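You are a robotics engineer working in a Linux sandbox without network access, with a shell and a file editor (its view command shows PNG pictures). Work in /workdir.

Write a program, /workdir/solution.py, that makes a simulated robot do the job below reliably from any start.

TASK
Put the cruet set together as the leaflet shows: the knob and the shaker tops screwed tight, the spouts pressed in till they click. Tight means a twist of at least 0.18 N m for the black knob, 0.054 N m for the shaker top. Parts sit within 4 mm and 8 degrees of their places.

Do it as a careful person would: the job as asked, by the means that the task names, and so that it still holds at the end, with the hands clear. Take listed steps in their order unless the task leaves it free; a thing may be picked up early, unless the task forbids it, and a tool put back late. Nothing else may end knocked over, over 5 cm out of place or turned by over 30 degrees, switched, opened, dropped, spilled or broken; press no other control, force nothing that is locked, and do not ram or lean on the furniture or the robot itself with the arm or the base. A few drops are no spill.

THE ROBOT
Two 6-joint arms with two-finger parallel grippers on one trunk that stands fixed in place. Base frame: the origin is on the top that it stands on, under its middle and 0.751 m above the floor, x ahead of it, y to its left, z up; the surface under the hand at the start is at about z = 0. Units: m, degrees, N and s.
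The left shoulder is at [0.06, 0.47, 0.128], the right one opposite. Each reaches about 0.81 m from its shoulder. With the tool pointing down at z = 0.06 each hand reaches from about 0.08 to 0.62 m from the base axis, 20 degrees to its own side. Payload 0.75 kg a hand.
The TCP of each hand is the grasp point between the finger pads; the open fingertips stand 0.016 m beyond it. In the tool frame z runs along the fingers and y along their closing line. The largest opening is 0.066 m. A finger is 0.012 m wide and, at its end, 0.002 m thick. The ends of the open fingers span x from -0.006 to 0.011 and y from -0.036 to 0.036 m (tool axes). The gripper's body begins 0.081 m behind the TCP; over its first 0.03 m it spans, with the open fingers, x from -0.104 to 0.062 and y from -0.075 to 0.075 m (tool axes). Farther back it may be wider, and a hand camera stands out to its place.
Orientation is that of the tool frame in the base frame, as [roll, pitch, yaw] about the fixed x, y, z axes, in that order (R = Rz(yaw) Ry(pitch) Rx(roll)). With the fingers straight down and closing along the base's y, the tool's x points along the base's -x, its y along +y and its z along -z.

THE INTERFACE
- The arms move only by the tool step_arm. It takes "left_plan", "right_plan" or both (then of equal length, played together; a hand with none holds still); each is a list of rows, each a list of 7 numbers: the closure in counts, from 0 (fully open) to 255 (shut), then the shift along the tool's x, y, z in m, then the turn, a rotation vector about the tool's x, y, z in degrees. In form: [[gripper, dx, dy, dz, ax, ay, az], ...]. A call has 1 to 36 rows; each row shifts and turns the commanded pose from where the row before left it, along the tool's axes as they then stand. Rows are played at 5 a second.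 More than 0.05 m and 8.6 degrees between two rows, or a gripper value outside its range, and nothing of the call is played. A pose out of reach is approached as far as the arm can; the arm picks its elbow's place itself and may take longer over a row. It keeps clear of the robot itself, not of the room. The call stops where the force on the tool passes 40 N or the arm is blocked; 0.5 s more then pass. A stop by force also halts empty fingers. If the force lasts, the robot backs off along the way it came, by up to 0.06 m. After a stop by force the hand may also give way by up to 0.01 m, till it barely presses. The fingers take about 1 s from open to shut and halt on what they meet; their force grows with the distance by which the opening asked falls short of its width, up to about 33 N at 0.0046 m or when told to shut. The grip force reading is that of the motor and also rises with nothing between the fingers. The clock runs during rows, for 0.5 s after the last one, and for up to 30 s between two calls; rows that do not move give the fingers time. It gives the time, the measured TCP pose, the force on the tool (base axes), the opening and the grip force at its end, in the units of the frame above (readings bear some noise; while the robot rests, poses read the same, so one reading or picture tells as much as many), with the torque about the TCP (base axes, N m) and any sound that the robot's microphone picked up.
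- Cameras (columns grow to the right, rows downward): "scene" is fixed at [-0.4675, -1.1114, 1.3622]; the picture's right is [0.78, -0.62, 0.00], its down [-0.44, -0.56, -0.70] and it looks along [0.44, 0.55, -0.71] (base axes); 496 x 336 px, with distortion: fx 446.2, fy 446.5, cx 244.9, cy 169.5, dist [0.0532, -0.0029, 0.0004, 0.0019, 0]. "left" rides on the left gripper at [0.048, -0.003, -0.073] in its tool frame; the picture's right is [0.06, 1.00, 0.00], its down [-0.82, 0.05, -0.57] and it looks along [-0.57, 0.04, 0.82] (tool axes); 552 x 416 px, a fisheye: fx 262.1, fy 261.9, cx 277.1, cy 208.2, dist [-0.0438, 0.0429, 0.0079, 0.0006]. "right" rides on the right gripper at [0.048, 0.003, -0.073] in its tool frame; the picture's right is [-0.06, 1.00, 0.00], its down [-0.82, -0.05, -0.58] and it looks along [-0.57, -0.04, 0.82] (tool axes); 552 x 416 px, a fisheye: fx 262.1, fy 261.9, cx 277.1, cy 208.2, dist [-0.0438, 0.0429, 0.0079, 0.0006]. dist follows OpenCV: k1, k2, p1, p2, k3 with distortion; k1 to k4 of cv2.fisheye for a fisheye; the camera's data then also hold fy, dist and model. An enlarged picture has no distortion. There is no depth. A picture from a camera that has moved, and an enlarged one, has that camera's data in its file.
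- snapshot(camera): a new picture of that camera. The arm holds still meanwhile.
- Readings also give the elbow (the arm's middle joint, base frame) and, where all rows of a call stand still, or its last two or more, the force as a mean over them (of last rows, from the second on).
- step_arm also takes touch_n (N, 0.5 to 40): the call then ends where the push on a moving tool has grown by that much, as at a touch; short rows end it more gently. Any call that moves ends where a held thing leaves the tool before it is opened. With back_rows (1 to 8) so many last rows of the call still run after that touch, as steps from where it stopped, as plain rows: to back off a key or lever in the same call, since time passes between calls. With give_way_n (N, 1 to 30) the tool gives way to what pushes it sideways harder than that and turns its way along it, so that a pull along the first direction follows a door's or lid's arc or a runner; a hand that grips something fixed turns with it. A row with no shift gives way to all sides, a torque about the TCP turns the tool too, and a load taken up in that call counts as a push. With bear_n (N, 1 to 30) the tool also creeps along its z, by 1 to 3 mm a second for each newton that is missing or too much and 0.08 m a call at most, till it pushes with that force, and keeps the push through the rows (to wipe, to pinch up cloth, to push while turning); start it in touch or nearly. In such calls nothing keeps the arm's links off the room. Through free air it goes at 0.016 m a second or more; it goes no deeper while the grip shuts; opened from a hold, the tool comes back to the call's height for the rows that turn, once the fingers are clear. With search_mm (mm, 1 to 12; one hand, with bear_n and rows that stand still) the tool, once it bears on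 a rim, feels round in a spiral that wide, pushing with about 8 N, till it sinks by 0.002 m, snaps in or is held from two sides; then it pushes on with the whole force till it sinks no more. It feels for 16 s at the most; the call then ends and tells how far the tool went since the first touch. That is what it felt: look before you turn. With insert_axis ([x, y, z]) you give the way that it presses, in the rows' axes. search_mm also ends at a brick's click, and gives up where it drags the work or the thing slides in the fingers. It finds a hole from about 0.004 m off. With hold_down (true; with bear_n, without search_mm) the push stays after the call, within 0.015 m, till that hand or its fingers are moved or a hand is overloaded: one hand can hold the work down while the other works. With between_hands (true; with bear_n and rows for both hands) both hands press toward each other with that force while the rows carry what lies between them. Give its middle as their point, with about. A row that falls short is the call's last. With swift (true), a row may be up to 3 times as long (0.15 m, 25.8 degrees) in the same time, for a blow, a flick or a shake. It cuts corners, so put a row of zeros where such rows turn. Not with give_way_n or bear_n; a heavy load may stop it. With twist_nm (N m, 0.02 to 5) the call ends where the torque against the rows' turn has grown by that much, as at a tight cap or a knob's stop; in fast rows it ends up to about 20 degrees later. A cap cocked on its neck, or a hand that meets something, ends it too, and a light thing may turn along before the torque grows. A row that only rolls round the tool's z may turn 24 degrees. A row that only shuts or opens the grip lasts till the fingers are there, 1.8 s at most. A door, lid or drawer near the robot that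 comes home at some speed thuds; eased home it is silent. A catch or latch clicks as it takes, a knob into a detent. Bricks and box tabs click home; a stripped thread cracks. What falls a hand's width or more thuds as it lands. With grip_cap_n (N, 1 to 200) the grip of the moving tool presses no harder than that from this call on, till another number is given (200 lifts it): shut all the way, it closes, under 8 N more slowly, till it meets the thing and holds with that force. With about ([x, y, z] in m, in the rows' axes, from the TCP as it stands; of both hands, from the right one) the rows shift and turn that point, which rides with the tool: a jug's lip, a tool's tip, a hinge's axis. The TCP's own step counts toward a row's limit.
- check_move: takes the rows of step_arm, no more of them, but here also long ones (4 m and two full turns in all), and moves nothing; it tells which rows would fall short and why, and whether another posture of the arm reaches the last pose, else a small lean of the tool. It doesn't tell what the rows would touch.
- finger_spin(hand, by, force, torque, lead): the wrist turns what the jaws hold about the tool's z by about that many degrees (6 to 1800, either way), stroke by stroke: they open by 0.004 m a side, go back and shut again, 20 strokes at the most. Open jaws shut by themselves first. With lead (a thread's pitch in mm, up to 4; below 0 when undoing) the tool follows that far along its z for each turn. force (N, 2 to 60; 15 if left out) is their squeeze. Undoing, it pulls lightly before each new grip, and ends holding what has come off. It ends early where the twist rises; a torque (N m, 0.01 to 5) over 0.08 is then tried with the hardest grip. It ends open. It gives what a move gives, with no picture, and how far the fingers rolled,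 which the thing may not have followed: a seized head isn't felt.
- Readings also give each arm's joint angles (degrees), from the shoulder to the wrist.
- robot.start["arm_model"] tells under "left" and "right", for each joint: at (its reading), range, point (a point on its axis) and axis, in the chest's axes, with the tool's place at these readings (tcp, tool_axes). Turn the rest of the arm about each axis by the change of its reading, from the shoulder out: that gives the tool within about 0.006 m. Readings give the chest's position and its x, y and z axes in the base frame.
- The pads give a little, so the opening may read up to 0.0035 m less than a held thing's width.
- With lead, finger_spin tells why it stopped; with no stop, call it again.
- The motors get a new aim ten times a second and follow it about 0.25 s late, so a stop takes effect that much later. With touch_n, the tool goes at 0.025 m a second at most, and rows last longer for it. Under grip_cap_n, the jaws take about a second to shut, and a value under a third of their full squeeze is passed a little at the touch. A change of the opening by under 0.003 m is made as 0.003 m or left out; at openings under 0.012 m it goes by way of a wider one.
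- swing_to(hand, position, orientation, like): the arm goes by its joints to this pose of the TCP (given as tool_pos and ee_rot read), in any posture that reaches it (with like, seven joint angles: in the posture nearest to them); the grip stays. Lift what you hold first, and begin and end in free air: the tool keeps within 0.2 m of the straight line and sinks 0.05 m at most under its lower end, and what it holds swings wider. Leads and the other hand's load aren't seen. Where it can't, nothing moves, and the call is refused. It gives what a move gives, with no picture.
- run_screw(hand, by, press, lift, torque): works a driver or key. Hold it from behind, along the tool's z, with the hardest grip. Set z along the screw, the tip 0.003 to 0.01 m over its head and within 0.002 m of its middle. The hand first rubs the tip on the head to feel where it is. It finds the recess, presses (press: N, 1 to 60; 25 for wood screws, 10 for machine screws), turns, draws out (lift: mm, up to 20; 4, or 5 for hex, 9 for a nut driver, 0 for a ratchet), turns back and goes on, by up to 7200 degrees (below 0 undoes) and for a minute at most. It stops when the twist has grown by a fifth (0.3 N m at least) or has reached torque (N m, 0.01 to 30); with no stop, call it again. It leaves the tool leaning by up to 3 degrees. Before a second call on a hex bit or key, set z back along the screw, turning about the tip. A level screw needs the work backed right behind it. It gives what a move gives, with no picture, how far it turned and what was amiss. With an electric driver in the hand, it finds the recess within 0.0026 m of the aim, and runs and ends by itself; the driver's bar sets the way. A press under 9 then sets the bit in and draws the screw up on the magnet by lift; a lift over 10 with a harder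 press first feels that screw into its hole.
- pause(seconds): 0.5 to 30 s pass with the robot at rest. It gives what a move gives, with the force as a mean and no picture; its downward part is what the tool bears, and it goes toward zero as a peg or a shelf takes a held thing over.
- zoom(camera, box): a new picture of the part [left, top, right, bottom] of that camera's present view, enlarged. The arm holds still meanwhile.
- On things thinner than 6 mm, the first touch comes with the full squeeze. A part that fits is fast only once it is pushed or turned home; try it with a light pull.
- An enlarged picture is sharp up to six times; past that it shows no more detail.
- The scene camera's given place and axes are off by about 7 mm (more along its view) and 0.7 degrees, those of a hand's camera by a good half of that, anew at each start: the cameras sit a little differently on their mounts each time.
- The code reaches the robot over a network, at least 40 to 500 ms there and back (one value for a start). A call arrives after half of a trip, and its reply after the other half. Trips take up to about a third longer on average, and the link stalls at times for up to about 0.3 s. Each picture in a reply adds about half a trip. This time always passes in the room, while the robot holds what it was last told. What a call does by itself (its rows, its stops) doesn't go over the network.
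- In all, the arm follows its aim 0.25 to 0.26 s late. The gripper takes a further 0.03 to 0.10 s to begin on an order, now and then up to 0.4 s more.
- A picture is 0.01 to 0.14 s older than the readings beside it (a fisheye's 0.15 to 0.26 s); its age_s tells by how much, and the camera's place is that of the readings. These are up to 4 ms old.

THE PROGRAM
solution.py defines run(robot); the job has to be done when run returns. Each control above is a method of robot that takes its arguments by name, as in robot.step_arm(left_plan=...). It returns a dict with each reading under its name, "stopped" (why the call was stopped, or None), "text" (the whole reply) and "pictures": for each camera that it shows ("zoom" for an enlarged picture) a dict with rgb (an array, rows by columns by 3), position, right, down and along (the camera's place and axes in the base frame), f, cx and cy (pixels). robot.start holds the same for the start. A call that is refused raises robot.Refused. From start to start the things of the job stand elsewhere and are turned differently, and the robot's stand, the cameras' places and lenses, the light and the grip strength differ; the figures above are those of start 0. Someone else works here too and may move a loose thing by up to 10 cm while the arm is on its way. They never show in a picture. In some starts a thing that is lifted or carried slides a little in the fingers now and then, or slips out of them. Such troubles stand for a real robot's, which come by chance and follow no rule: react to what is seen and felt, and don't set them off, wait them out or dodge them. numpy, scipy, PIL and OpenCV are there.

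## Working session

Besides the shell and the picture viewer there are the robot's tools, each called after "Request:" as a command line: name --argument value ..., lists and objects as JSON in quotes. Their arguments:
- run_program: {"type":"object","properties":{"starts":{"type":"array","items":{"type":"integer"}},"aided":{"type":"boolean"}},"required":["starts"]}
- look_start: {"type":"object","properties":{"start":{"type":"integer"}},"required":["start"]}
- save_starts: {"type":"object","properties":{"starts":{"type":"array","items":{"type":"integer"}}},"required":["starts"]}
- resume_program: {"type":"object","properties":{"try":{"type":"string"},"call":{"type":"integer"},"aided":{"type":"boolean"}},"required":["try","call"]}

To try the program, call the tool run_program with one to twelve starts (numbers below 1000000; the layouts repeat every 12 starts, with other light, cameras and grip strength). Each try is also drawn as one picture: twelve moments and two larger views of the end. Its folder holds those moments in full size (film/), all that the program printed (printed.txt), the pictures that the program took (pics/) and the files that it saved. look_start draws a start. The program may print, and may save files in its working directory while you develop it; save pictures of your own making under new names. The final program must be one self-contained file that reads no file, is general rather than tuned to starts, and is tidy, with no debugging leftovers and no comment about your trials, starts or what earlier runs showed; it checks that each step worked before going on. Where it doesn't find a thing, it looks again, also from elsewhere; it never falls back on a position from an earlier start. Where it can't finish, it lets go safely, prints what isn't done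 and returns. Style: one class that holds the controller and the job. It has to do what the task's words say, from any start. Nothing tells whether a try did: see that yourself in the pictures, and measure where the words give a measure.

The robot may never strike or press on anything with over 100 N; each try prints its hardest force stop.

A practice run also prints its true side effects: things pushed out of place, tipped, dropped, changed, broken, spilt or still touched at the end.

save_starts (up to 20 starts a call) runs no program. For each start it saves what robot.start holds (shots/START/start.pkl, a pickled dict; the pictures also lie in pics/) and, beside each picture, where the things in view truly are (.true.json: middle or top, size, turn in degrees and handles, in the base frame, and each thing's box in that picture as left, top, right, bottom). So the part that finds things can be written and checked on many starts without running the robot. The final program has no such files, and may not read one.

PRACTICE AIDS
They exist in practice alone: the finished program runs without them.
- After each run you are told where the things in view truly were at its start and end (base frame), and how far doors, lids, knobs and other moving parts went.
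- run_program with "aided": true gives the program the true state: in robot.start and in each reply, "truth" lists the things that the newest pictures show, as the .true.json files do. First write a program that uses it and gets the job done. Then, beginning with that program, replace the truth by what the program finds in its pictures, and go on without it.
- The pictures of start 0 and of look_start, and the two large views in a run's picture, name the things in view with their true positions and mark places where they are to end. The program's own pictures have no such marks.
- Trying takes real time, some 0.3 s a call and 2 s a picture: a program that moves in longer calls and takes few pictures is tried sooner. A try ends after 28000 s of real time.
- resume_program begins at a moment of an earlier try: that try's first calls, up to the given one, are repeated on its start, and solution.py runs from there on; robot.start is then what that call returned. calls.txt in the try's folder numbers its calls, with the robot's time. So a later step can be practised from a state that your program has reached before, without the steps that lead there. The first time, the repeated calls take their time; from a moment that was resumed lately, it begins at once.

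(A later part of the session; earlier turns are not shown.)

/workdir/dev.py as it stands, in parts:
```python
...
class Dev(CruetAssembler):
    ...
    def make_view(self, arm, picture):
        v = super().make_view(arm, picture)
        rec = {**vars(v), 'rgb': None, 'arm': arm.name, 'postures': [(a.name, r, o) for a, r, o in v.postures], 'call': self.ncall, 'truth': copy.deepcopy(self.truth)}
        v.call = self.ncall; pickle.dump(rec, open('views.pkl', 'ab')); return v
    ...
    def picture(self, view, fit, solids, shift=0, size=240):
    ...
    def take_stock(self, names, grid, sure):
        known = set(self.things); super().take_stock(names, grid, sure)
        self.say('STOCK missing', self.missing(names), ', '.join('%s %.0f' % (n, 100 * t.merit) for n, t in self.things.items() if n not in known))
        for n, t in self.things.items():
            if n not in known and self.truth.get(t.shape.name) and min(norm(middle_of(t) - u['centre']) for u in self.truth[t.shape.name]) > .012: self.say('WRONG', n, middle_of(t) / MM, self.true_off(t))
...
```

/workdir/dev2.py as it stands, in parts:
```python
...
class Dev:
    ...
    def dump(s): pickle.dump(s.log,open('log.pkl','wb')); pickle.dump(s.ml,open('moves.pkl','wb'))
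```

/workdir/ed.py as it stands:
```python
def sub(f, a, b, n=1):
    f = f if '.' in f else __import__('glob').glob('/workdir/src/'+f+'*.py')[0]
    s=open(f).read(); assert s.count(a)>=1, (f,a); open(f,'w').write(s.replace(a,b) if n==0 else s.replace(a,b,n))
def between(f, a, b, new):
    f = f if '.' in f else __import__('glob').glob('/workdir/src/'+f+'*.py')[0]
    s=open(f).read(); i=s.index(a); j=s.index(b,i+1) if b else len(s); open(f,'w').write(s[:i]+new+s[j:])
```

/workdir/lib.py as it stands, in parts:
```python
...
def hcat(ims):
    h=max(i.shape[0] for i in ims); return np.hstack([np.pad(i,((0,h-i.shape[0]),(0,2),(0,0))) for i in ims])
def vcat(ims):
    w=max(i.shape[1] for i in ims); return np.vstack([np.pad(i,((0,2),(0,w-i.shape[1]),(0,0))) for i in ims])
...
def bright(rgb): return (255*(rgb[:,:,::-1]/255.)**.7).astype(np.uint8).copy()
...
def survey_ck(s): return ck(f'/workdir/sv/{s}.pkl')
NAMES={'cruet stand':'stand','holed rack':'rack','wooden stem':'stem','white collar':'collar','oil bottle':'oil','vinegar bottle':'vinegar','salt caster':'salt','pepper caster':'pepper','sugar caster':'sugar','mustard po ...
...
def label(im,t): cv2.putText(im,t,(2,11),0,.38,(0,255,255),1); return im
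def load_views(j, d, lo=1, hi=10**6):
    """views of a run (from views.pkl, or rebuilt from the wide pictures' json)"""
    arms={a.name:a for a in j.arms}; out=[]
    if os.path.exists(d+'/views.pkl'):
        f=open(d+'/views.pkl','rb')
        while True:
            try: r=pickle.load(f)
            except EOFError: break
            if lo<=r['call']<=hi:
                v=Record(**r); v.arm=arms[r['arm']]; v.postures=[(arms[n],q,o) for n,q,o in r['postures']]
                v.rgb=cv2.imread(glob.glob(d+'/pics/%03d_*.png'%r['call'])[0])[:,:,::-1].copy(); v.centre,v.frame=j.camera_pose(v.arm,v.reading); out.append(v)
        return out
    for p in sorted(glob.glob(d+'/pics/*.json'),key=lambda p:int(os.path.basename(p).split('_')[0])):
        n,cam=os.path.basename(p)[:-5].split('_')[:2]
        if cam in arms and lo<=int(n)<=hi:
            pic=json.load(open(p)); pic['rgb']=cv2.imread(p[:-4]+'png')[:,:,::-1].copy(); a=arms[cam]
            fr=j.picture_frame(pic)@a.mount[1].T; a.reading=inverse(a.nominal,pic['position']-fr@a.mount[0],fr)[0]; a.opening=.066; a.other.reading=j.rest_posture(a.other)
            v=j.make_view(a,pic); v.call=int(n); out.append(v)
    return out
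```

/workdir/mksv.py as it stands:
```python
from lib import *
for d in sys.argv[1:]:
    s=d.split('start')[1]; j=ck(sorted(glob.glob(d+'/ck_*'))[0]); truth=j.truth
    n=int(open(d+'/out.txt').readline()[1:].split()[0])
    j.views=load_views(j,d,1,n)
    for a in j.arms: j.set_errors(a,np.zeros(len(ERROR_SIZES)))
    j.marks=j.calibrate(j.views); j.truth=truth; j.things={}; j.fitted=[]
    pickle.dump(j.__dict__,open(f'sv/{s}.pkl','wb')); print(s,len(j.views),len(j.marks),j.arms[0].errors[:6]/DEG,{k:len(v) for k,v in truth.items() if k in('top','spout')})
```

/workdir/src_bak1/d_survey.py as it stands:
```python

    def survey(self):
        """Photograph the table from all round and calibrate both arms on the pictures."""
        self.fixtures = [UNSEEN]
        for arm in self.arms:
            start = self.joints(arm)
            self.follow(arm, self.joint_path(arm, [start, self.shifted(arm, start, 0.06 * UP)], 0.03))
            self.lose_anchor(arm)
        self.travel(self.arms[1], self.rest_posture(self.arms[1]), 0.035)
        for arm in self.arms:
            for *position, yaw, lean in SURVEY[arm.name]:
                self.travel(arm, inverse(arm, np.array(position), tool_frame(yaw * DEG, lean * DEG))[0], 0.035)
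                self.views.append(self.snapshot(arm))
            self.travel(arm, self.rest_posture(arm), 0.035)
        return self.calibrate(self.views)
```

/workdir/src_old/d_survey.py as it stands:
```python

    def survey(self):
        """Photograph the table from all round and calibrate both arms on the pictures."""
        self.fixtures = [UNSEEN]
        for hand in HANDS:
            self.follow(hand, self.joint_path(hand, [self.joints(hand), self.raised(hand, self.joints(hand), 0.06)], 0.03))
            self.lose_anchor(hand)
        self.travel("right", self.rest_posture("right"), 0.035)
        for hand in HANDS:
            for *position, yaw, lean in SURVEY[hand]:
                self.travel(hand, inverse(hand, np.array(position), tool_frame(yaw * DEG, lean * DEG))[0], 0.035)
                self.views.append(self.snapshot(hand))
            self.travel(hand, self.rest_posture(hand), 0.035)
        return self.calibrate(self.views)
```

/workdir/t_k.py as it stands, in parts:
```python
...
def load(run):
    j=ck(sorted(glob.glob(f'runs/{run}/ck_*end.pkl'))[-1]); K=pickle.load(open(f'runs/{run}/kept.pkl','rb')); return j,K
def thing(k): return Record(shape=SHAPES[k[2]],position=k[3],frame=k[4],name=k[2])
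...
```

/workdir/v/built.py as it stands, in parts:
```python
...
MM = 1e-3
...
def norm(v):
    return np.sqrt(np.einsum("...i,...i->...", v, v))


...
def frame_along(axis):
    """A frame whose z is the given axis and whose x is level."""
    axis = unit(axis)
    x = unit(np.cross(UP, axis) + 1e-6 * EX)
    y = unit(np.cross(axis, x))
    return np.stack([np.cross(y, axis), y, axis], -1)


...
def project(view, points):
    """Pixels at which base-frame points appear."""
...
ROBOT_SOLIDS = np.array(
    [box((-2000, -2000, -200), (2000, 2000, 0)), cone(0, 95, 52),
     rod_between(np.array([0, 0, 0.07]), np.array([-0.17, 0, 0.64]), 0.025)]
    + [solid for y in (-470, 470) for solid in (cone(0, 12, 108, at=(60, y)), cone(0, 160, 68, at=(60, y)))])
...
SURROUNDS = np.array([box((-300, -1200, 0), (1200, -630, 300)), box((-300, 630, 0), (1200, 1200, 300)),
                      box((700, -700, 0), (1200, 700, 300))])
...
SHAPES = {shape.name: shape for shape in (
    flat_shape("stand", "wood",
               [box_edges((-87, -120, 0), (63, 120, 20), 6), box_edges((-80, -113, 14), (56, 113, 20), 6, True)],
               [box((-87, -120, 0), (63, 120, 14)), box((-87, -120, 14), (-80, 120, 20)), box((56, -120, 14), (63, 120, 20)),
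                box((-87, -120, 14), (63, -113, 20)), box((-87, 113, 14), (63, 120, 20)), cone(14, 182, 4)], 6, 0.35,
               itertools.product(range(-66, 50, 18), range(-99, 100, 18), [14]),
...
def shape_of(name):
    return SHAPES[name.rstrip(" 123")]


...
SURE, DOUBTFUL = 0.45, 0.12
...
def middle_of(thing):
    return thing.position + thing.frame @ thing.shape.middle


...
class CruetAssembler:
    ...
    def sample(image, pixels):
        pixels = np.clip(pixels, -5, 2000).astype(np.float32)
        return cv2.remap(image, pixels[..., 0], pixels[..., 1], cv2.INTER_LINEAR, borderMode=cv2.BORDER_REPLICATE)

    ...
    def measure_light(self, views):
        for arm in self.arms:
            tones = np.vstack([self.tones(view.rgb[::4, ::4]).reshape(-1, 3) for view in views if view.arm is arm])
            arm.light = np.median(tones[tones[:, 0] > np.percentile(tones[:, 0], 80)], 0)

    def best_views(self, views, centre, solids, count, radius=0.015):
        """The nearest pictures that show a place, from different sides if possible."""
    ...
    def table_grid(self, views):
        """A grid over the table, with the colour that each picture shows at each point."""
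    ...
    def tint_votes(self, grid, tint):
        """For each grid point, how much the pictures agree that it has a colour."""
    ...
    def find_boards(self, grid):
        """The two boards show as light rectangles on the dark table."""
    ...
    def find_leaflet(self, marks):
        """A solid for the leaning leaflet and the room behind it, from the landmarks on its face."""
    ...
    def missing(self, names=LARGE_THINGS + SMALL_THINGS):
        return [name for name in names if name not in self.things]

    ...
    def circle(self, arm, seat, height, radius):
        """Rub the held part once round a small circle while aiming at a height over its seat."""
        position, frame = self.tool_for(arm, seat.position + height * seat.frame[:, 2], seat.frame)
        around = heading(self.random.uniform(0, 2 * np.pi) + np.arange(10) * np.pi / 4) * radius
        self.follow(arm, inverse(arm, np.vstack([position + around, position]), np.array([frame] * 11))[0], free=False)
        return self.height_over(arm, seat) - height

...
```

```bash
cd /workdir; python3 - <<'E'
from ed import *
sub('dev.py',"'call': self.ncall, 'truth'","'key': (tuple(np.round(picture['position'], 4)), round(picture['cx'], 1)), 'call': self.ncall, 'truth'")
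sub('lib.py',"""        f=open(d+'/views.pkl','rb')
""","""        f=open(d+'/views.pkl','rb'); files={}
        for p in glob.glob(d+'/pics/*.json'):
            if 'true' not in p: c=json.load(open(p)); files[tuple(np.round(c['position'],4)),round(c['cx'],1)]=p[:-4]+'png'
""")
sub('lib.py',"glob.glob(d+'/pics/%03d_*.png'%r['call'])[0]","files[r['key']]")
sub('mksv.py',"j.views=load_views(j,d,1,n)","j.views=load_views(j,d,1,70)[:18]")
E
python3 mksv.py runs/042_start1[3-8]
cat > t_inv.py <<'E'
from lib import *
def truth_of(j): return {NAMES.get(n,n):L for n,L in j.truth.items()}
class Off(CruetAssembler):
    def inspect(self, thing):
        self.looks+=1; T=self.T.get(thing.shape.name)
        if thing.shape.name=='top': return thing.merit>.25 and middle_of(thing)[1]>0.1
        ok=min(norm(middle_of(thing)-t['centre']) for t in T)<.016
        self.false+=not ok; return ok
    def fit_near(self,shape,centre,*a):
        f=super().fit_near(shape,centre,*a); self.log.append((shape.name,centre,f)); return f
def prep(s):
    j=survey_ck(s); j.__class__=Off; j.T=truth_of(j); j.log=[]; j.looks=j.false=0; j.things={}
    j.measure_light(j.views); j.fixtures=np.vstack([SURROUNDS,j.find_leaflet(j.marks)]); return j
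if __name__=='__main__':
  for s in map(int,sys.argv[1:]):
    t0=time.process_time(); j=prep(s); g=j.table_grid(j.views); j.find_boards(g); j.take_stock(j.missing(),g,SURE); o=[]
    for n in j.missing():
        k=shape_of(n).name
        if k=='top': o.append(n); continue
        t=max(j.T[k],key=lambda t:min([norm(middle_of(u)-t['centre']) for u in j.things.values() if u.shape.name==k],default=1))
        L=[(norm(c-t['centre']),i,f) for i,(m,c,f) in enumerate(x for x in j.log if x[0]==k)]; d,i,f=min(L,default=(1,0,None),key=lambda x:x[0])
        o.append('%s(t%s prop#%d %.0fmm %s)'%(n,t.get('tilt'),i,d/MM,f and 'm%.2f s%.2f d%.0f'%(f.merit,f.support,norm(middle_of(f)-t['centre'])/MM)))
    for n,f in j.things.items():
        if f.shape.name in j.T and f.shape.name!='top' and min(norm(middle_of(f)-t['centre']) for t in j.T[f.shape.name])>.016: o.append('WRONG '+n+' %.2f'%f.merit)
    print(s,'cpu %.0f fits %d looks %d false %d'%(time.process_time()-t0,len(j.log),j.looks,j.false),*o,flush=True)
    pickle.dump({k:v for k,v in j.__dict__.items() if k not in('views',)},open(f'sv/{s}_inv.pkl','wb'))
E
(python3 t_inv.py 0 1 2 3 4 5 13 14 15 > v/a.txt 2>&1 & python3 t_inv.py 6 7 8 9 10 11 16 17 18 > v/b.txt 2>&1; wait); cat v/a.txt v/b.txt
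```

```text
13 18 276 [ 0.31 -0.39 -0.17  0.35  0.38 -3.12] {'spout': 2}
14 18 238 [-0.62  0.29  0.14  3.    0.69 -2.1 ] {'spout': 2}
15 18 304 [ 1.3  -0.05 -0.26 -1.32  1.33  0.63] {'spout': 2}
16 18 289 [-0.41  0.19 -0.28  1.85  2.16 -0.1 ] {'spout': 2}
17 18 294 [ 0.25 -0.24 -0.82  0.    0.61  4.39] {'spout': 2}
18 18 307 [-0.32 -0.31 -0.14  0.14 -2.04 -4.4 ] {'spout': 2, 'top': 2}
0 cpu 29 fits 67 looks 9 false 3 spout 2(t91 prop#10 101mm m0.45 s0.57 d104) salt(t0 prop#1 10mm m0.56 s0.69 d11)
1 cpu 41 fits 105 looks 11 false 3 spout 1(t91 prop#9 53mm m0.20 s0.33 d52) spout 2(t91 prop#9 53mm m0.20 s0.33 d52) salt(t0 prop#1 8mm m0.53 s0.64 d11)
2 cpu 38 fits 87 looks 11 false 8 spout 1(t91 prop#5 130mm m0.21 s0.32 d125) spout 2(t91 prop#5 130mm m0.21 s0.32 d125) salt(t0 prop#2 10mm m0.45 s0.55 d10) pepper(t0 prop#4 12mm m0.30 s0.48 d9)
3 cpu 37 fits 80 looks 9 false 2 salt(t0 prop#0 7mm m0.51 s0.64 d13) pepper(t0 prop#2 19mm m0.27 s0.45 d15)
4 cpu 50 fits 108 looks 14 false 3 salt(t0 prop#0 16mm m0.46 s0.58 d11) pepper(t0 prop#1 11mm m0.29 s0.47 d10)
5 cpu 32 fits 67 looks 8 false 4 vinegar(t90 prop#0 31mm m0.13 s0.30 d11) spout 1(t91 prop#8 155mm m0.16 s0.24 d165) spout 2(t91 prop#8 155mm m0.16 s0.24 d165)
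13 cpu 42 fits 91 looks 10 false 3 spout 1(t91 prop#3 100mm m0.17 s0.22 d103) spout 2(t91 prop#3 100mm m0.17 s0.22 d103) salt(t0 prop#1 8mm m0.60 s0.71 d11)
14 cpu 57 fits 129 looks 19 false 7 spout 2(t91 prop#3 128mm m0.19 s0.29 d126) salt(t0 prop#2 10mm m0.35 s0.53 d12) pepper(t0 prop#4 12mm m0.26 s0.43 d9)
15 cpu 38 fits 86 looks 12 false 5 spout 2(t91 prop#10 81mm m0.12 s0.22 d82) salt(t0 prop#0 7mm m0.53 s0.63 d13) pepper(t0 prop#8 19mm m0.28 s0.53 d15) top 3
6 cpu 47 fits 95 looks 15 false 5 collar(t0 prop#0 9mm m0.48 s0.56 d7) salt(t0 prop#1 10mm m0.57 s0.68 d10)
7 cpu 42 fits 97 looks 11 false 4 spout 2(t0 prop#0 67mm m0.37 s0.51 d67) salt(t0 prop#1 14mm m0.53 s0.67 d18) pepper(t0 prop#1 6mm m0.28 s0.48 d16) sugar(t0 prop#0 8mm m0.49 s0.60 d17)
8 cpu 32 fits 66 looks 5 false 3 spout 2(t91 prop#11 81mm m0.45 s0.61 d76) pepper(t0 prop#1 8mm m0.36 s0.57 d11)
9 cpu 41 fits 88 looks 9 false 3 pepper(t0 prop#1 10mm m0.31 s0.47 d9)
10 cpu 53 fits 115 looks 11 false 0 spout 2(t91 prop#5 136mm m0.17 s0.29 d133)
11 cpu 34 fits 64 looks 13 false 9 pepper(t0 prop#1 6mm m0.32 s0.49 d11) pot(t0 prop#6 469mm m0.26 s0.36 d470)
16 cpu 37 fits 77 looks 9 false 3 spout 2(t92 prop#6 17mm m0.19 s0.33 d16) salt(t0 prop#1 11mm m0.51 s0.63 d11)
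17 cpu 41 fits 88 looks 12 false 7 spout 2(t91 prop#5 100mm m0.25 s0.38 d98) salt(t0 prop#1 9mm m0.55 s0.66 d11) pepper(t0 prop#5 7mm m0.27 s0.45 d11)
18 cpu 31 fits 68 looks 5 false 2 spout 1(t91 prop#4 156mm m0.18 s0.22 d159) spout 2(t91 prop#4 156mm m0.18 s0.22 d159) salt(t0 prop#1 10mm m0.60 s0.72 d11)
```

```bash
cd /workdir; cat > t1.py <<'E'
from t_inv import *
ims=[]
for s in (13,2,18,5):
    j=prep(s); j.things=pickle.load(open(f'sv/{s}_inv.pkl','rb'))['things']; g=j.table_grid(j.views); row=[]
    for tint,lv in (('metal',0),('metal',1),('cork',0)):
        v=j.tint_votes(g,tint)[:, :130,lv]; im=cv2.cvtColor(cv2.resize(np.uint8(np.clip(v*400,0,255)),None,fx=3,fy=3,interpolation=0),cv2.COLOR_GRAY2BGR)
        for t in j.T['spout']: cv2.circle(im,(int((t['centre'][1]+.58)/.005*3),int((t['centre'][0]-.04)/.005*3)),17,(0,0,255),1)
        row.append(label(im[:230,:300].copy(),'%d %s %d'%(s,tint,lv)))
    for t in j.T['spout']:
        V=j.best_views(j.views,np.array(t['centre']),ROBOT_SOLIDS,2)
        f=Record(shape=SHAPES['spout'],position=np.array(t['centre'])-SHAPES['spout'].middle,frame=np.eye(3))
        row.append(vcat([bright(j.sample(v.rgb,project(v,np.array(t['centre'])+np.linspace(.04,-.04,113)[None,:,None]*frame_along(t['centre']-v.centre)[:,0]+np.linspace(.04,-.04,113)[:,None,None]*frame_along(t['centre']-v.centre)[:,1]))) for v in V]))
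    ims.append(hcat(row))
cv2.imwrite('v/t.jpg',vcat(ims))
E
python3 t1.py
```

```text
(no output)
```

View /workdir/v/t.jpg

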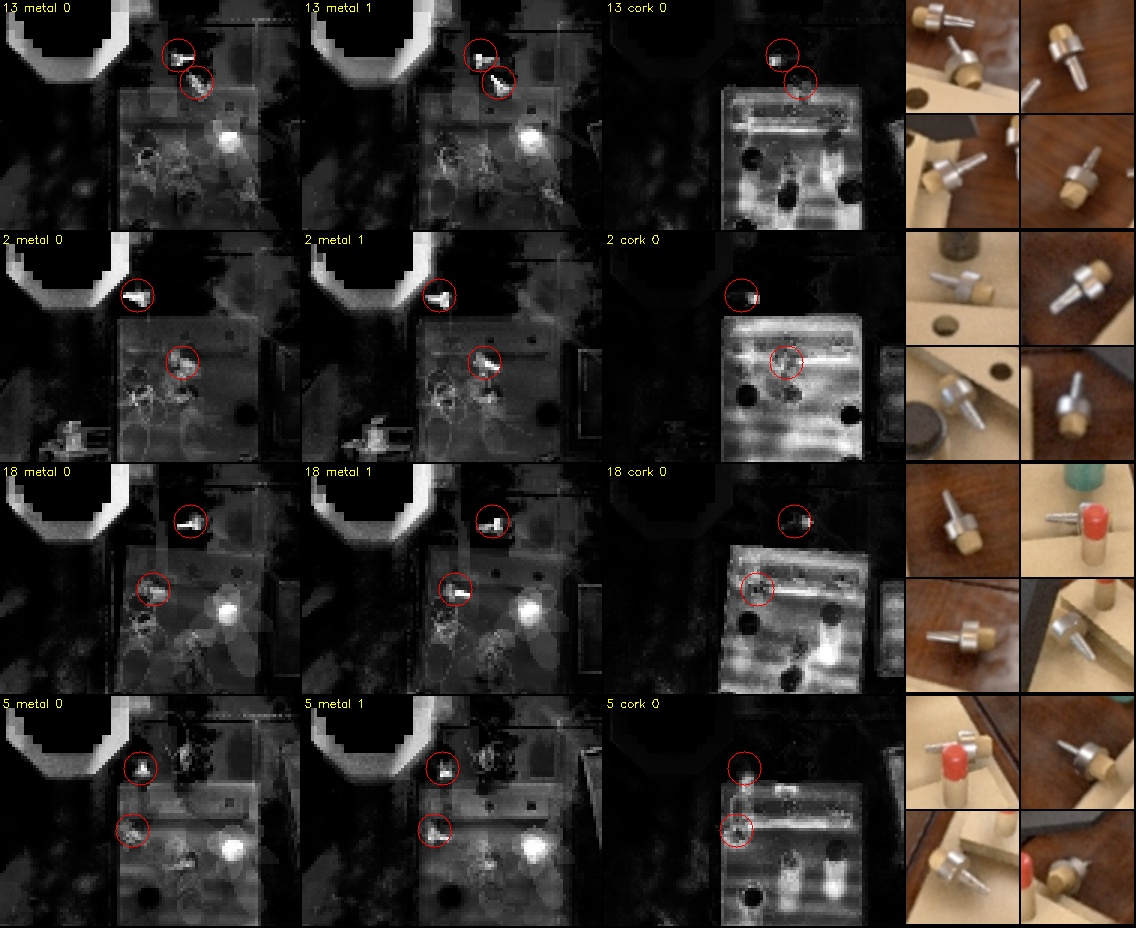

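```bash
cd /workdir; wc -l src/*.py; cat src/c_where.py
```

```text
   189 src/a_head.py
   119 src/a_world.py
   331 src/a_x_shapes.py
   393 src/b_motion.py
   144 src/c_calib.py
   247 src/c_vision.py
   180 src/c_where.py
    66 src/d_survey.py
    97 src/e_grasp.py
   393 src/f_handle.py
    89 src/g_screw.py
   170 src/h_job.py
     4 src/z_run.py
  2422 total

    # ------------------------------------------------------------------ finding things

    def measure_light(self, views):
        for arm in self.arms:
            tones = np.vstack([self.tones(view.rgb[::4, ::4]).reshape(-1, 3) for view in views if view.arm is arm])
            arm.light = np.median(tones[tones[:, 0] > np.percentile(tones[:, 0], 80)], 0)

    def best_views(self, views, centre, solids, count, radius=0.015):
        """The nearest pictures that show a place, from different sides if possible."""
        if not views:
            return []
        points = centre + radius * np.vstack([heading(np.arange(5) * 0.4 * np.pi), UP])
        worth = np.array([self.unblocked(view, points, solids).mean() ** 2 / norm(centre - view.centre) for view in views])
        sights, chosen = unit([view.centre - centre for view in views]), []
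        while len(chosen) < count and worth.max() > 0.2:
            best = worth.argmax()
            chosen.append(views[best])
            worth *= 1 - 0.5 * np.exp(-(angle_between(sights, sights[best]) / (25 * DEG)) ** 2)
            worth[best] = 0
        return chosen

    def tint_share(self, thing, views, solids):
        """How well the pictures show a shape's colours on its surface, and other colours round it."""
        shape, sums = thing.shape, np.full((2, 2), [0.0, 1e-9])
        points, normals = thing.position + shape.skin[:, :3] @ thing.frame.T, shape.skin[:, 3:6] @ thing.frame.T
        for view in views:
            facing = dot(unit(view.centre - points), normals)
            shown = facing > 0.25
            shown[shown] = self.unblocked(view, points[shown], solids)
            if shown.any():
                around = heading(np.arange(12) * np.pi / 6) @ frame_along(middle_of(thing) - view.centre).T
                girth = ((points - middle_of(thing)) @ around.T).max(0)[:, None] + 0.007
                both = np.vstack([points[shown], middle_of(thing) + around * girth])
                tones = self.tones(self.sample(view.rgb, project(view, both)[None])[0])
                match = np.array([self.tint_match(view, tones, tint) for tint in shape.tints])
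                area = (facing * shape.skin[:, 6])[shown]
                sums[0] += np.choose(shape.skin[shown, 7].astype(int), match[:, :-12]) @ area, area.sum()
                sums[1] += match[-1, -12:].mean(), 1
        inside, outside = sums[:, 0] / sums[:, 1]
        return max(inside - 0.6 * outside * (shape.turned and shape.tints[-1] != "metal"), 0)

    def table_grid(self, views):
        """A grid over the table, with the colour that each picture shows at each point."""
        points = np.stack(np.meshgrid(np.arange(0.04, 0.56, GRID_STEP), np.arange(-0.58, 0.58, GRID_STEP),
                                      GRID_LEVELS, indexing="ij"), -1)
        seen = []
        for view in views:
            coarse = points[1::3, 1::3, 1:2]
            clear = self.unblocked(view, coarse.reshape(-1, 3), ROBOT_SOLIDS[1:]).reshape(coarse.shape[:3])
            clear = np.pad(np.kron(clear, np.ones((3, 3, 1), np.float32)), ((0, 2), (0, 2), (0, 0)))
            weight = ndimage.minimum_filter(clear, (3, 3, 1))[:len(points), :points.shape[1]]
            weight = np.float32(weight / norm(points - view.centre) ** 2 * (norm(points - view.centre) < 0.6))
            pixels = project(view, points).reshape(len(points), -1, 2)
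            seen.append((view, weight, self.sample(view.rgb, pixels).reshape(points.shape)[weight > 0]))
        return Record(points=points, seen=seen, votes={})

    def tint_votes(self, grid, tint):
        """For each grid point, how much the pictures agree that it has a colour."""
        if tint not in grid.votes:
            total, weights = np.zeros((2,) + grid.points.shape[:3], np.float32)
            for view, weight, colours in grid.seen:
                total[weight > 0] += weight[weight > 0] * self.tint_match(view, self.tones(colours), tint)
                weights += weight
            grid.votes[tint] = total / (weights + 12)
        return grid.votes[tint]

    def find_boards(self, grid):
        """The two boards show as light rectangles on the dark table."""
        light = np.minimum(self.tint_votes(grid, "board")[..., 0], 0.5) - 0.3
        marks = np.arange(-40, 41) * GRID_STEP
        cells = np.stack(np.meshgrid(marks, marks, [0.005], indexing="ij"), -1)[:, :, 0]
        frames = turn_about(2, np.arange(0, 180, 1.5) * DEG)
        for name in BOARDS:
            shape = SHAPES[name]
            masks = [np.clip(0.5 - solid_distance(shape.solids[0], cells @ frame) / GRID_STEP, 0, 1) for frame in frames]
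            scores = np.array([cv2.filter2D(light, -1, mask, borderType=cv2.BORDER_CONSTANT) for mask in masks])
            k, *cell = np.unravel_index(scores.argmax(), scores.shape)
            centre = grid.points[tuple(cell)][0] * [1, 1, 0]
            views = self.best_views([entry[0] for entry in grid.seen], centre + 0.01 * UP, ROBOT_SOLIDS, 7, 0.1)
            fit = max((self.refine(Record(shape=shape, position=centre, frame=frames[k] @ turn_about(2, half)), views,
                                   ROBOT_SOLIDS, 0.004, LEVEL) for half in (0, np.pi)), key=lambda fit: fit.support)
            fit.name, self.things[name] = name, fit
            light[norm(grid.points[:, :, 0] - centre) < shape.reach] = -0.3

    def proposals(self, shape, grid):
        """Places at which a patch of a shape's colour and size shows from all sides, the best first."""
        size = shape.solids[:, 15:].max() if shape.turned else shape.reach * 0.6
        blur = np.array([size, size, 0]) / GRID_STEP
        free = distance_to(np.vstack([ROBOT_SOLIDS[1:], self.fixtures]), grid.points * [1, 1, 0.5], 0.02) > 0.015
        votes = self.tint_votes(grid, shape.tints[-1]) * (free | shape.turned)
        score = ndimage.gaussian_filter(votes, 0.5 * blur) - 0.8 * shape.turned * ndimage.gaussian_filter(votes, 1.7 * blur)
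        if shape.turned:
            free &= distance_to(self.scenery(BOARDS), grid.points, 0.004) > 0.002
            choices = [(shape.skin[:, 2].mean(), shape.middle[2]), (size, size)]
            choices += [np.add(choices[0], SOCKET_FLOOR - 0.005)] * (shape.name == "dipper")
        else:
            choices = [(shape.skin[0, 2], shape.middle[2])]
        seen_at, middles = np.array(choices).T + 0.005
        levels = abs(GRID_LEVELS[:, None] - seen_at).argmin(0)
        score, points = (score * free)[:, :, levels], grid.points[:, :, levels, :2]
        while score.max() > 0.04:
            best = np.unravel_index(score.argmax(), score.shape)
            yield np.r_[points[best], middles[best[2]]]
            score[norm(points - points[best]) < max(size, 0.014)] = 0

    def fit_near(self, shape, centre, views, solids, frames, span):
        """The best fit of a shape that rests near a point; its merit tells how sure the pictures make it."""
        views = self.best_views(views, centre, solids, 5 if shape.turned else 7, 0.5 * shape.reach)
        if not views:
            return None
        levels = np.arange(-0.001, max(centre[2] * shape.turned, 0.025), 0.002)
        columns = centre * [1, 1, 0] + np.multiply.outer((0.3, 1), shape.reach * heading(np.arange(8) * np.pi / 4)).reshape(-1, 1, 3)
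        ground = ((distance_to(solids, columns + levels[:, None] * UP, 0.001) < 0) * (levels + 0.001)).max(1)
        fits = [self.refine(guess, views, solids, 1.1 * shape.spacing, LOOSE if shape.turned else LEVEL)
                for guess in self.search(shape, centre, views, frames, span, solids, (ground.min(), ground.max()))]
        best = max(fits, key=lambda fit: self.judge(fit, views, solids))
        if shape.turned:
            other = Record(shape=shape, position=best.position, frame=best.frame)
            self.turn_over(other)
            other = self.refine(other, views, solids, 1.1 * shape.spacing)
            best, other = sorted((best, other), key=lambda fit: -self.judge(fit, views, solids))
            best.lead = best.merit - other.merit
        return best

    def judge(self, fit, views, solids):
        """Give a fit its merit, by outline, colour and contact with the ground."""
        shape = fit.shape
        gap = distance_to(solids, fit.position + shape.edges[:, :3] @ fit.frame.T, 0.02).min() * shape.turned
        coverage = min(1.0, fit.sightings / min(2.5, 0.7 * len(views)))
        fit.merit = fit.support * np.sqrt(self.tint_share(fit, views, solids) * coverage) / (1 + (gap / 0.007) ** 2)
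        return fit.merit

    @staticmethod
    def overlap(thing, solids):
        """How deep a thing reaches into solids."""
        balls = thing.shape.balls
        return (balls[:, 3] - distance_to(solids, thing.position + balls[:, :3] @ thing.frame.T, 0.02)).max()

    def candidates(self, shape, wanted, grid, sure):
        """Fits of a shape at the likeliest places, until enough of them are sure."""
        views, solids, found = [entry[0] for entry in grid.seen], self.scenery(), []
        frames = LOOSE_ATTITUDES if shape.turned else turn_about(2, np.arange(0, 360, 4) * DEG)
        for place in itertools.islice(self.proposals(shape, grid), 6 + 3 * wanted if shape.turned else 4):
            if any(fit.merit > SURE and norm(middle_of(fit) - place) < shape.reach for fit in found):
                continue
            fit = self.fit_near(shape, place, views, solids, frames, max(0.011, 0.4 * shape.reach))
            found += [fit] if fit else []
            if sum(fit.merit > sure for fit in found) >= wanted + (shape.name in ("spout", "top")):
                break
        return found

    def find_things(self, names, grid, sure):
        """Look for things anywhere in a grid's pictures; the best fits take their places first, unsure ones after a close look."""
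        shapes, refuted = [shape_of(name).name for name in names], []
        fits = [fit for kind in dict.fromkeys(shapes) for fit in self.candidates(SHAPES[kind], shapes.count(kind), grid, sure)]
        for fit in sorted(fits, key=lambda fit: -fit.merit):
            fit.name = next((name for name in names if shape_of(name) is fit.shape and name not in self.things), None)
            tried = [norm(middle_of(fit) - place) for shape, place in refuted if shape is fit.shape]
            if fit.name and fit.merit > DOUBTFUL and len(tried) < 4 and min(tried, default=1) > 0.008 \
                    and self.overlap(fit, self.scenery()) < 0.007:
                self.things[fit.name] = fit
                if fit.merit < sure and not self.inspect(fit):
                    refuted.append((fit.shape, middle_of(self.things.pop(fit.name))))

    def find_leaflet(self, marks):
        """A solid for the leaning leaflet and the room behind it, from the landmarks on its face."""
        marks = marks[(marks[:, 2] > 0.02) & (marks[:, 0] > 0.42) & (norm(marks[:, :2]) < 0.9)]
        frames = turn_about(2, np.arange(-45, 46) * DEG) @ turn_about(1, LEAFLET_LEAN)
        depths = marks @ frames[:, :, 0].T
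        level = abs(depths[:, None] - depths) < 0.003
        if len(marks) == 0 or level.sum(1).max() < 8:
            return UNSEEN[2:]
        mark, k = np.unravel_index(level.sum(1).argmax(), depths.shape)
        face = marks[level[mark, :, k]] @ frames[k] / MM
        depth = np.median(face[:, 0])
        foot = depth * np.tan(LEAFLET_LEAN)
        solid = box((depth - 2, min(face[:, 1].max() - 430, face[:, 1].min()), foot),
                    (depth + 200, max(face[:, 1].min() + 430, face[:, 1].max()), foot + 315))
        return placed_solids([solid], np.zeros(3), frames[k])
```

```bash
cd /workdir; cat src/d_survey.py; cat t_inv.py
```

```text
    def look_round(self, arm, jitter):
        """Wide pictures of an arm's half of the table from all round."""
        views = []
        for pose in SURVEY[arm.name]:
            *position, yaw, lean = pose + jitter * self.random.normal(0, (0.02, 0.02, 0.005, 12, 4))
            goal, slack = inverse(arm, np.array(position), tool_frame(yaw * DEG, lean * DEG))
            if slack > 0 and self.clearance(arm, goal, self.moving_balls(arm), self.obstacles(arm)) > 0.015:
                self.travel(arm, goal, 0.035)
                views.append(self.snapshot(arm))
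        self.travel(arm, self.rest_posture(arm), 0.035)
        return views

    def missing(self, names=LARGE_THINGS + SMALL_THINGS):
        return [name for name in names if name not in self.things]

    def take_stock(self, names, grid, sure):
        """Find things in a grid's pictures, the large ones first."""
        for turned in (False, True):
            self.find_things([name for name in self.missing(names) if shape_of(name).turned == turned], grid, sure)
            self.unseen = self.blanket(names)

    def blanket(self, names):
        """What the arms keep out of while some things may be anywhere."""
        lost = self.missing(names)
        return UNSEEN[:bool(lost) + bool({"stand", "set"} & set(lost))]

    def survey(self):
        """Photograph the table from all round, calibrate both arms on the pictures and find what is there."""
        for arm in self.arms:
            start = self.joints(arm)
            self.follow(arm, self.joint_path(arm, [start, self.shifted(arm, start, 0.06 * UP)], 0.03))
            self.lose_anchor(arm)
        self.travel(self.arms[1], self.rest_posture(self.arms[1]), 0.035)
        views = [view for arm in self.arms for view in self.look_round(arm, 0)]
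        self.fixtures = np.vstack([SURROUNDS, self.find_leaflet(self.calibrate(views))])
        self.unseen = UNSEEN[:2]
        self.measure_light(views)
        grid = self.table_grid(views)
        self.find_boards(grid)
        self.take_stock(self.missing(), grid, SURE)
        self.search_for(self.missing(), self.arms[::-1])

    def forget_moved(self, views):
        """Strike off the loose things that new pictures no longer show where they were; returns their names."""
        moved = []
        for name in [name for name in SMALL_THINGS if name in self.things and name not in self.fitted]:
            thing, solids = self.things[name], self.scenery([name])
            best = self.best_views(views, middle_of(thing), solids, 4)
            if len(best) > 2 and norm(best[1].centre - thing.position) < 0.4:
                if self.judge(self.refine(thing, best, solids, 2 * MM, belief(3, 5)), best, solids) < 2 * DOUBTFUL:
                    moved.append(self.things.pop(name).name)
        return moved

    def search_for(self, names, arms):
        """Look round with one arm after the other until the things are found; both keep high meanwhile."""
        views = []
        for arm in arms:
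            if self.missing(names):
                self.withdraw(arm.other)
                self.withdraw(arm)
                self.unseen = self.blanket(names)
                views += self.look_round(arm, 1)
                names = names + [name for name in self.forget_moved(views) if name not in names]
                self.take_stock(names, self.table_grid(views), 1.0)
        self.unseen = UNSEEN[:0]
from lib import *
def truth_of(j): return {NAMES.get(n,n):L for n,L in j.truth.items()}
class Off(CruetAssembler):
    def inspect(self, thing):
        self.looks+=1; T=self.T.get(thing.shape.name)
        if thing.shape.name=='top': return thing.merit>.25 and middle_of(thing)[1]>0.1
        ok=min(norm(middle_of(thing)-t['centre']) for t in T)<.016
        self.false+=not ok; return ok
    def fit_near(self,shape,centre,*a):
        f=super().fit_near(shape,centre,*a); self.log.append((shape.name,centre,f)); return f
def prep(s):
    j=survey_ck(s); j.__class__=Off; j.T=truth_of(j); j.log=[]; j.looks=j.false=0; j.things={}
    j.measure_light(j.views); j.fixtures=np.vstack([SURROUNDS,j.find_leaflet(j.marks)]); return j
if __name__=='__main__':
  for s in map(int,sys.argv[1:]):
    t0=time.process_time(); j=prep(s); g=j.table_grid(j.views); j.find_boards(g); j.take_stock(j.missing(),g,SURE); o=[]
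    for n in j.missing():
        k=shape_of(n).name
        if k=='top': o.append(n); continue
        t=max(j.T[k],key=lambda t:min([norm(middle_of(u)-t['centre']) for u in j.things.values() if u.shape.name==k],default=1))
        L=[(norm(c-t['centre']),i,f) for i,(m,c,f) in enumerate(x for x in j.log if x[0]==k)]; d,i,f=min(L,default=(1,0,None),key=lambda x:x[0])
        o.append('%s(t%s prop#%d %.0fmm %s)'%(n,t.get('tilt'),i,d/MM,f and 'm%.2f s%.2f d%.0f'%(f.merit,f.support,norm(middle_of(f)-t['centre'])/MM)))
    for n,f in j.things.items():
        if f.shape.name in j.T and f.shape.name!='top' and min(norm(middle_of(f)-t['centre']) for t in j.T[f.shape.name])>.016: o.append('WRONG '+n+' %.2f'%f.merit)
    print(s,'cpu %.0f fits %d looks %d false %d'%(time.process_time()-t0,len(j.log),j.looks,j.false),*o,flush=True)
    pickle.dump({k:v for k,v in j.__dict__.items() if k not in('views',)},open(f'sv/{s}_inv.pkl','wb'))
```

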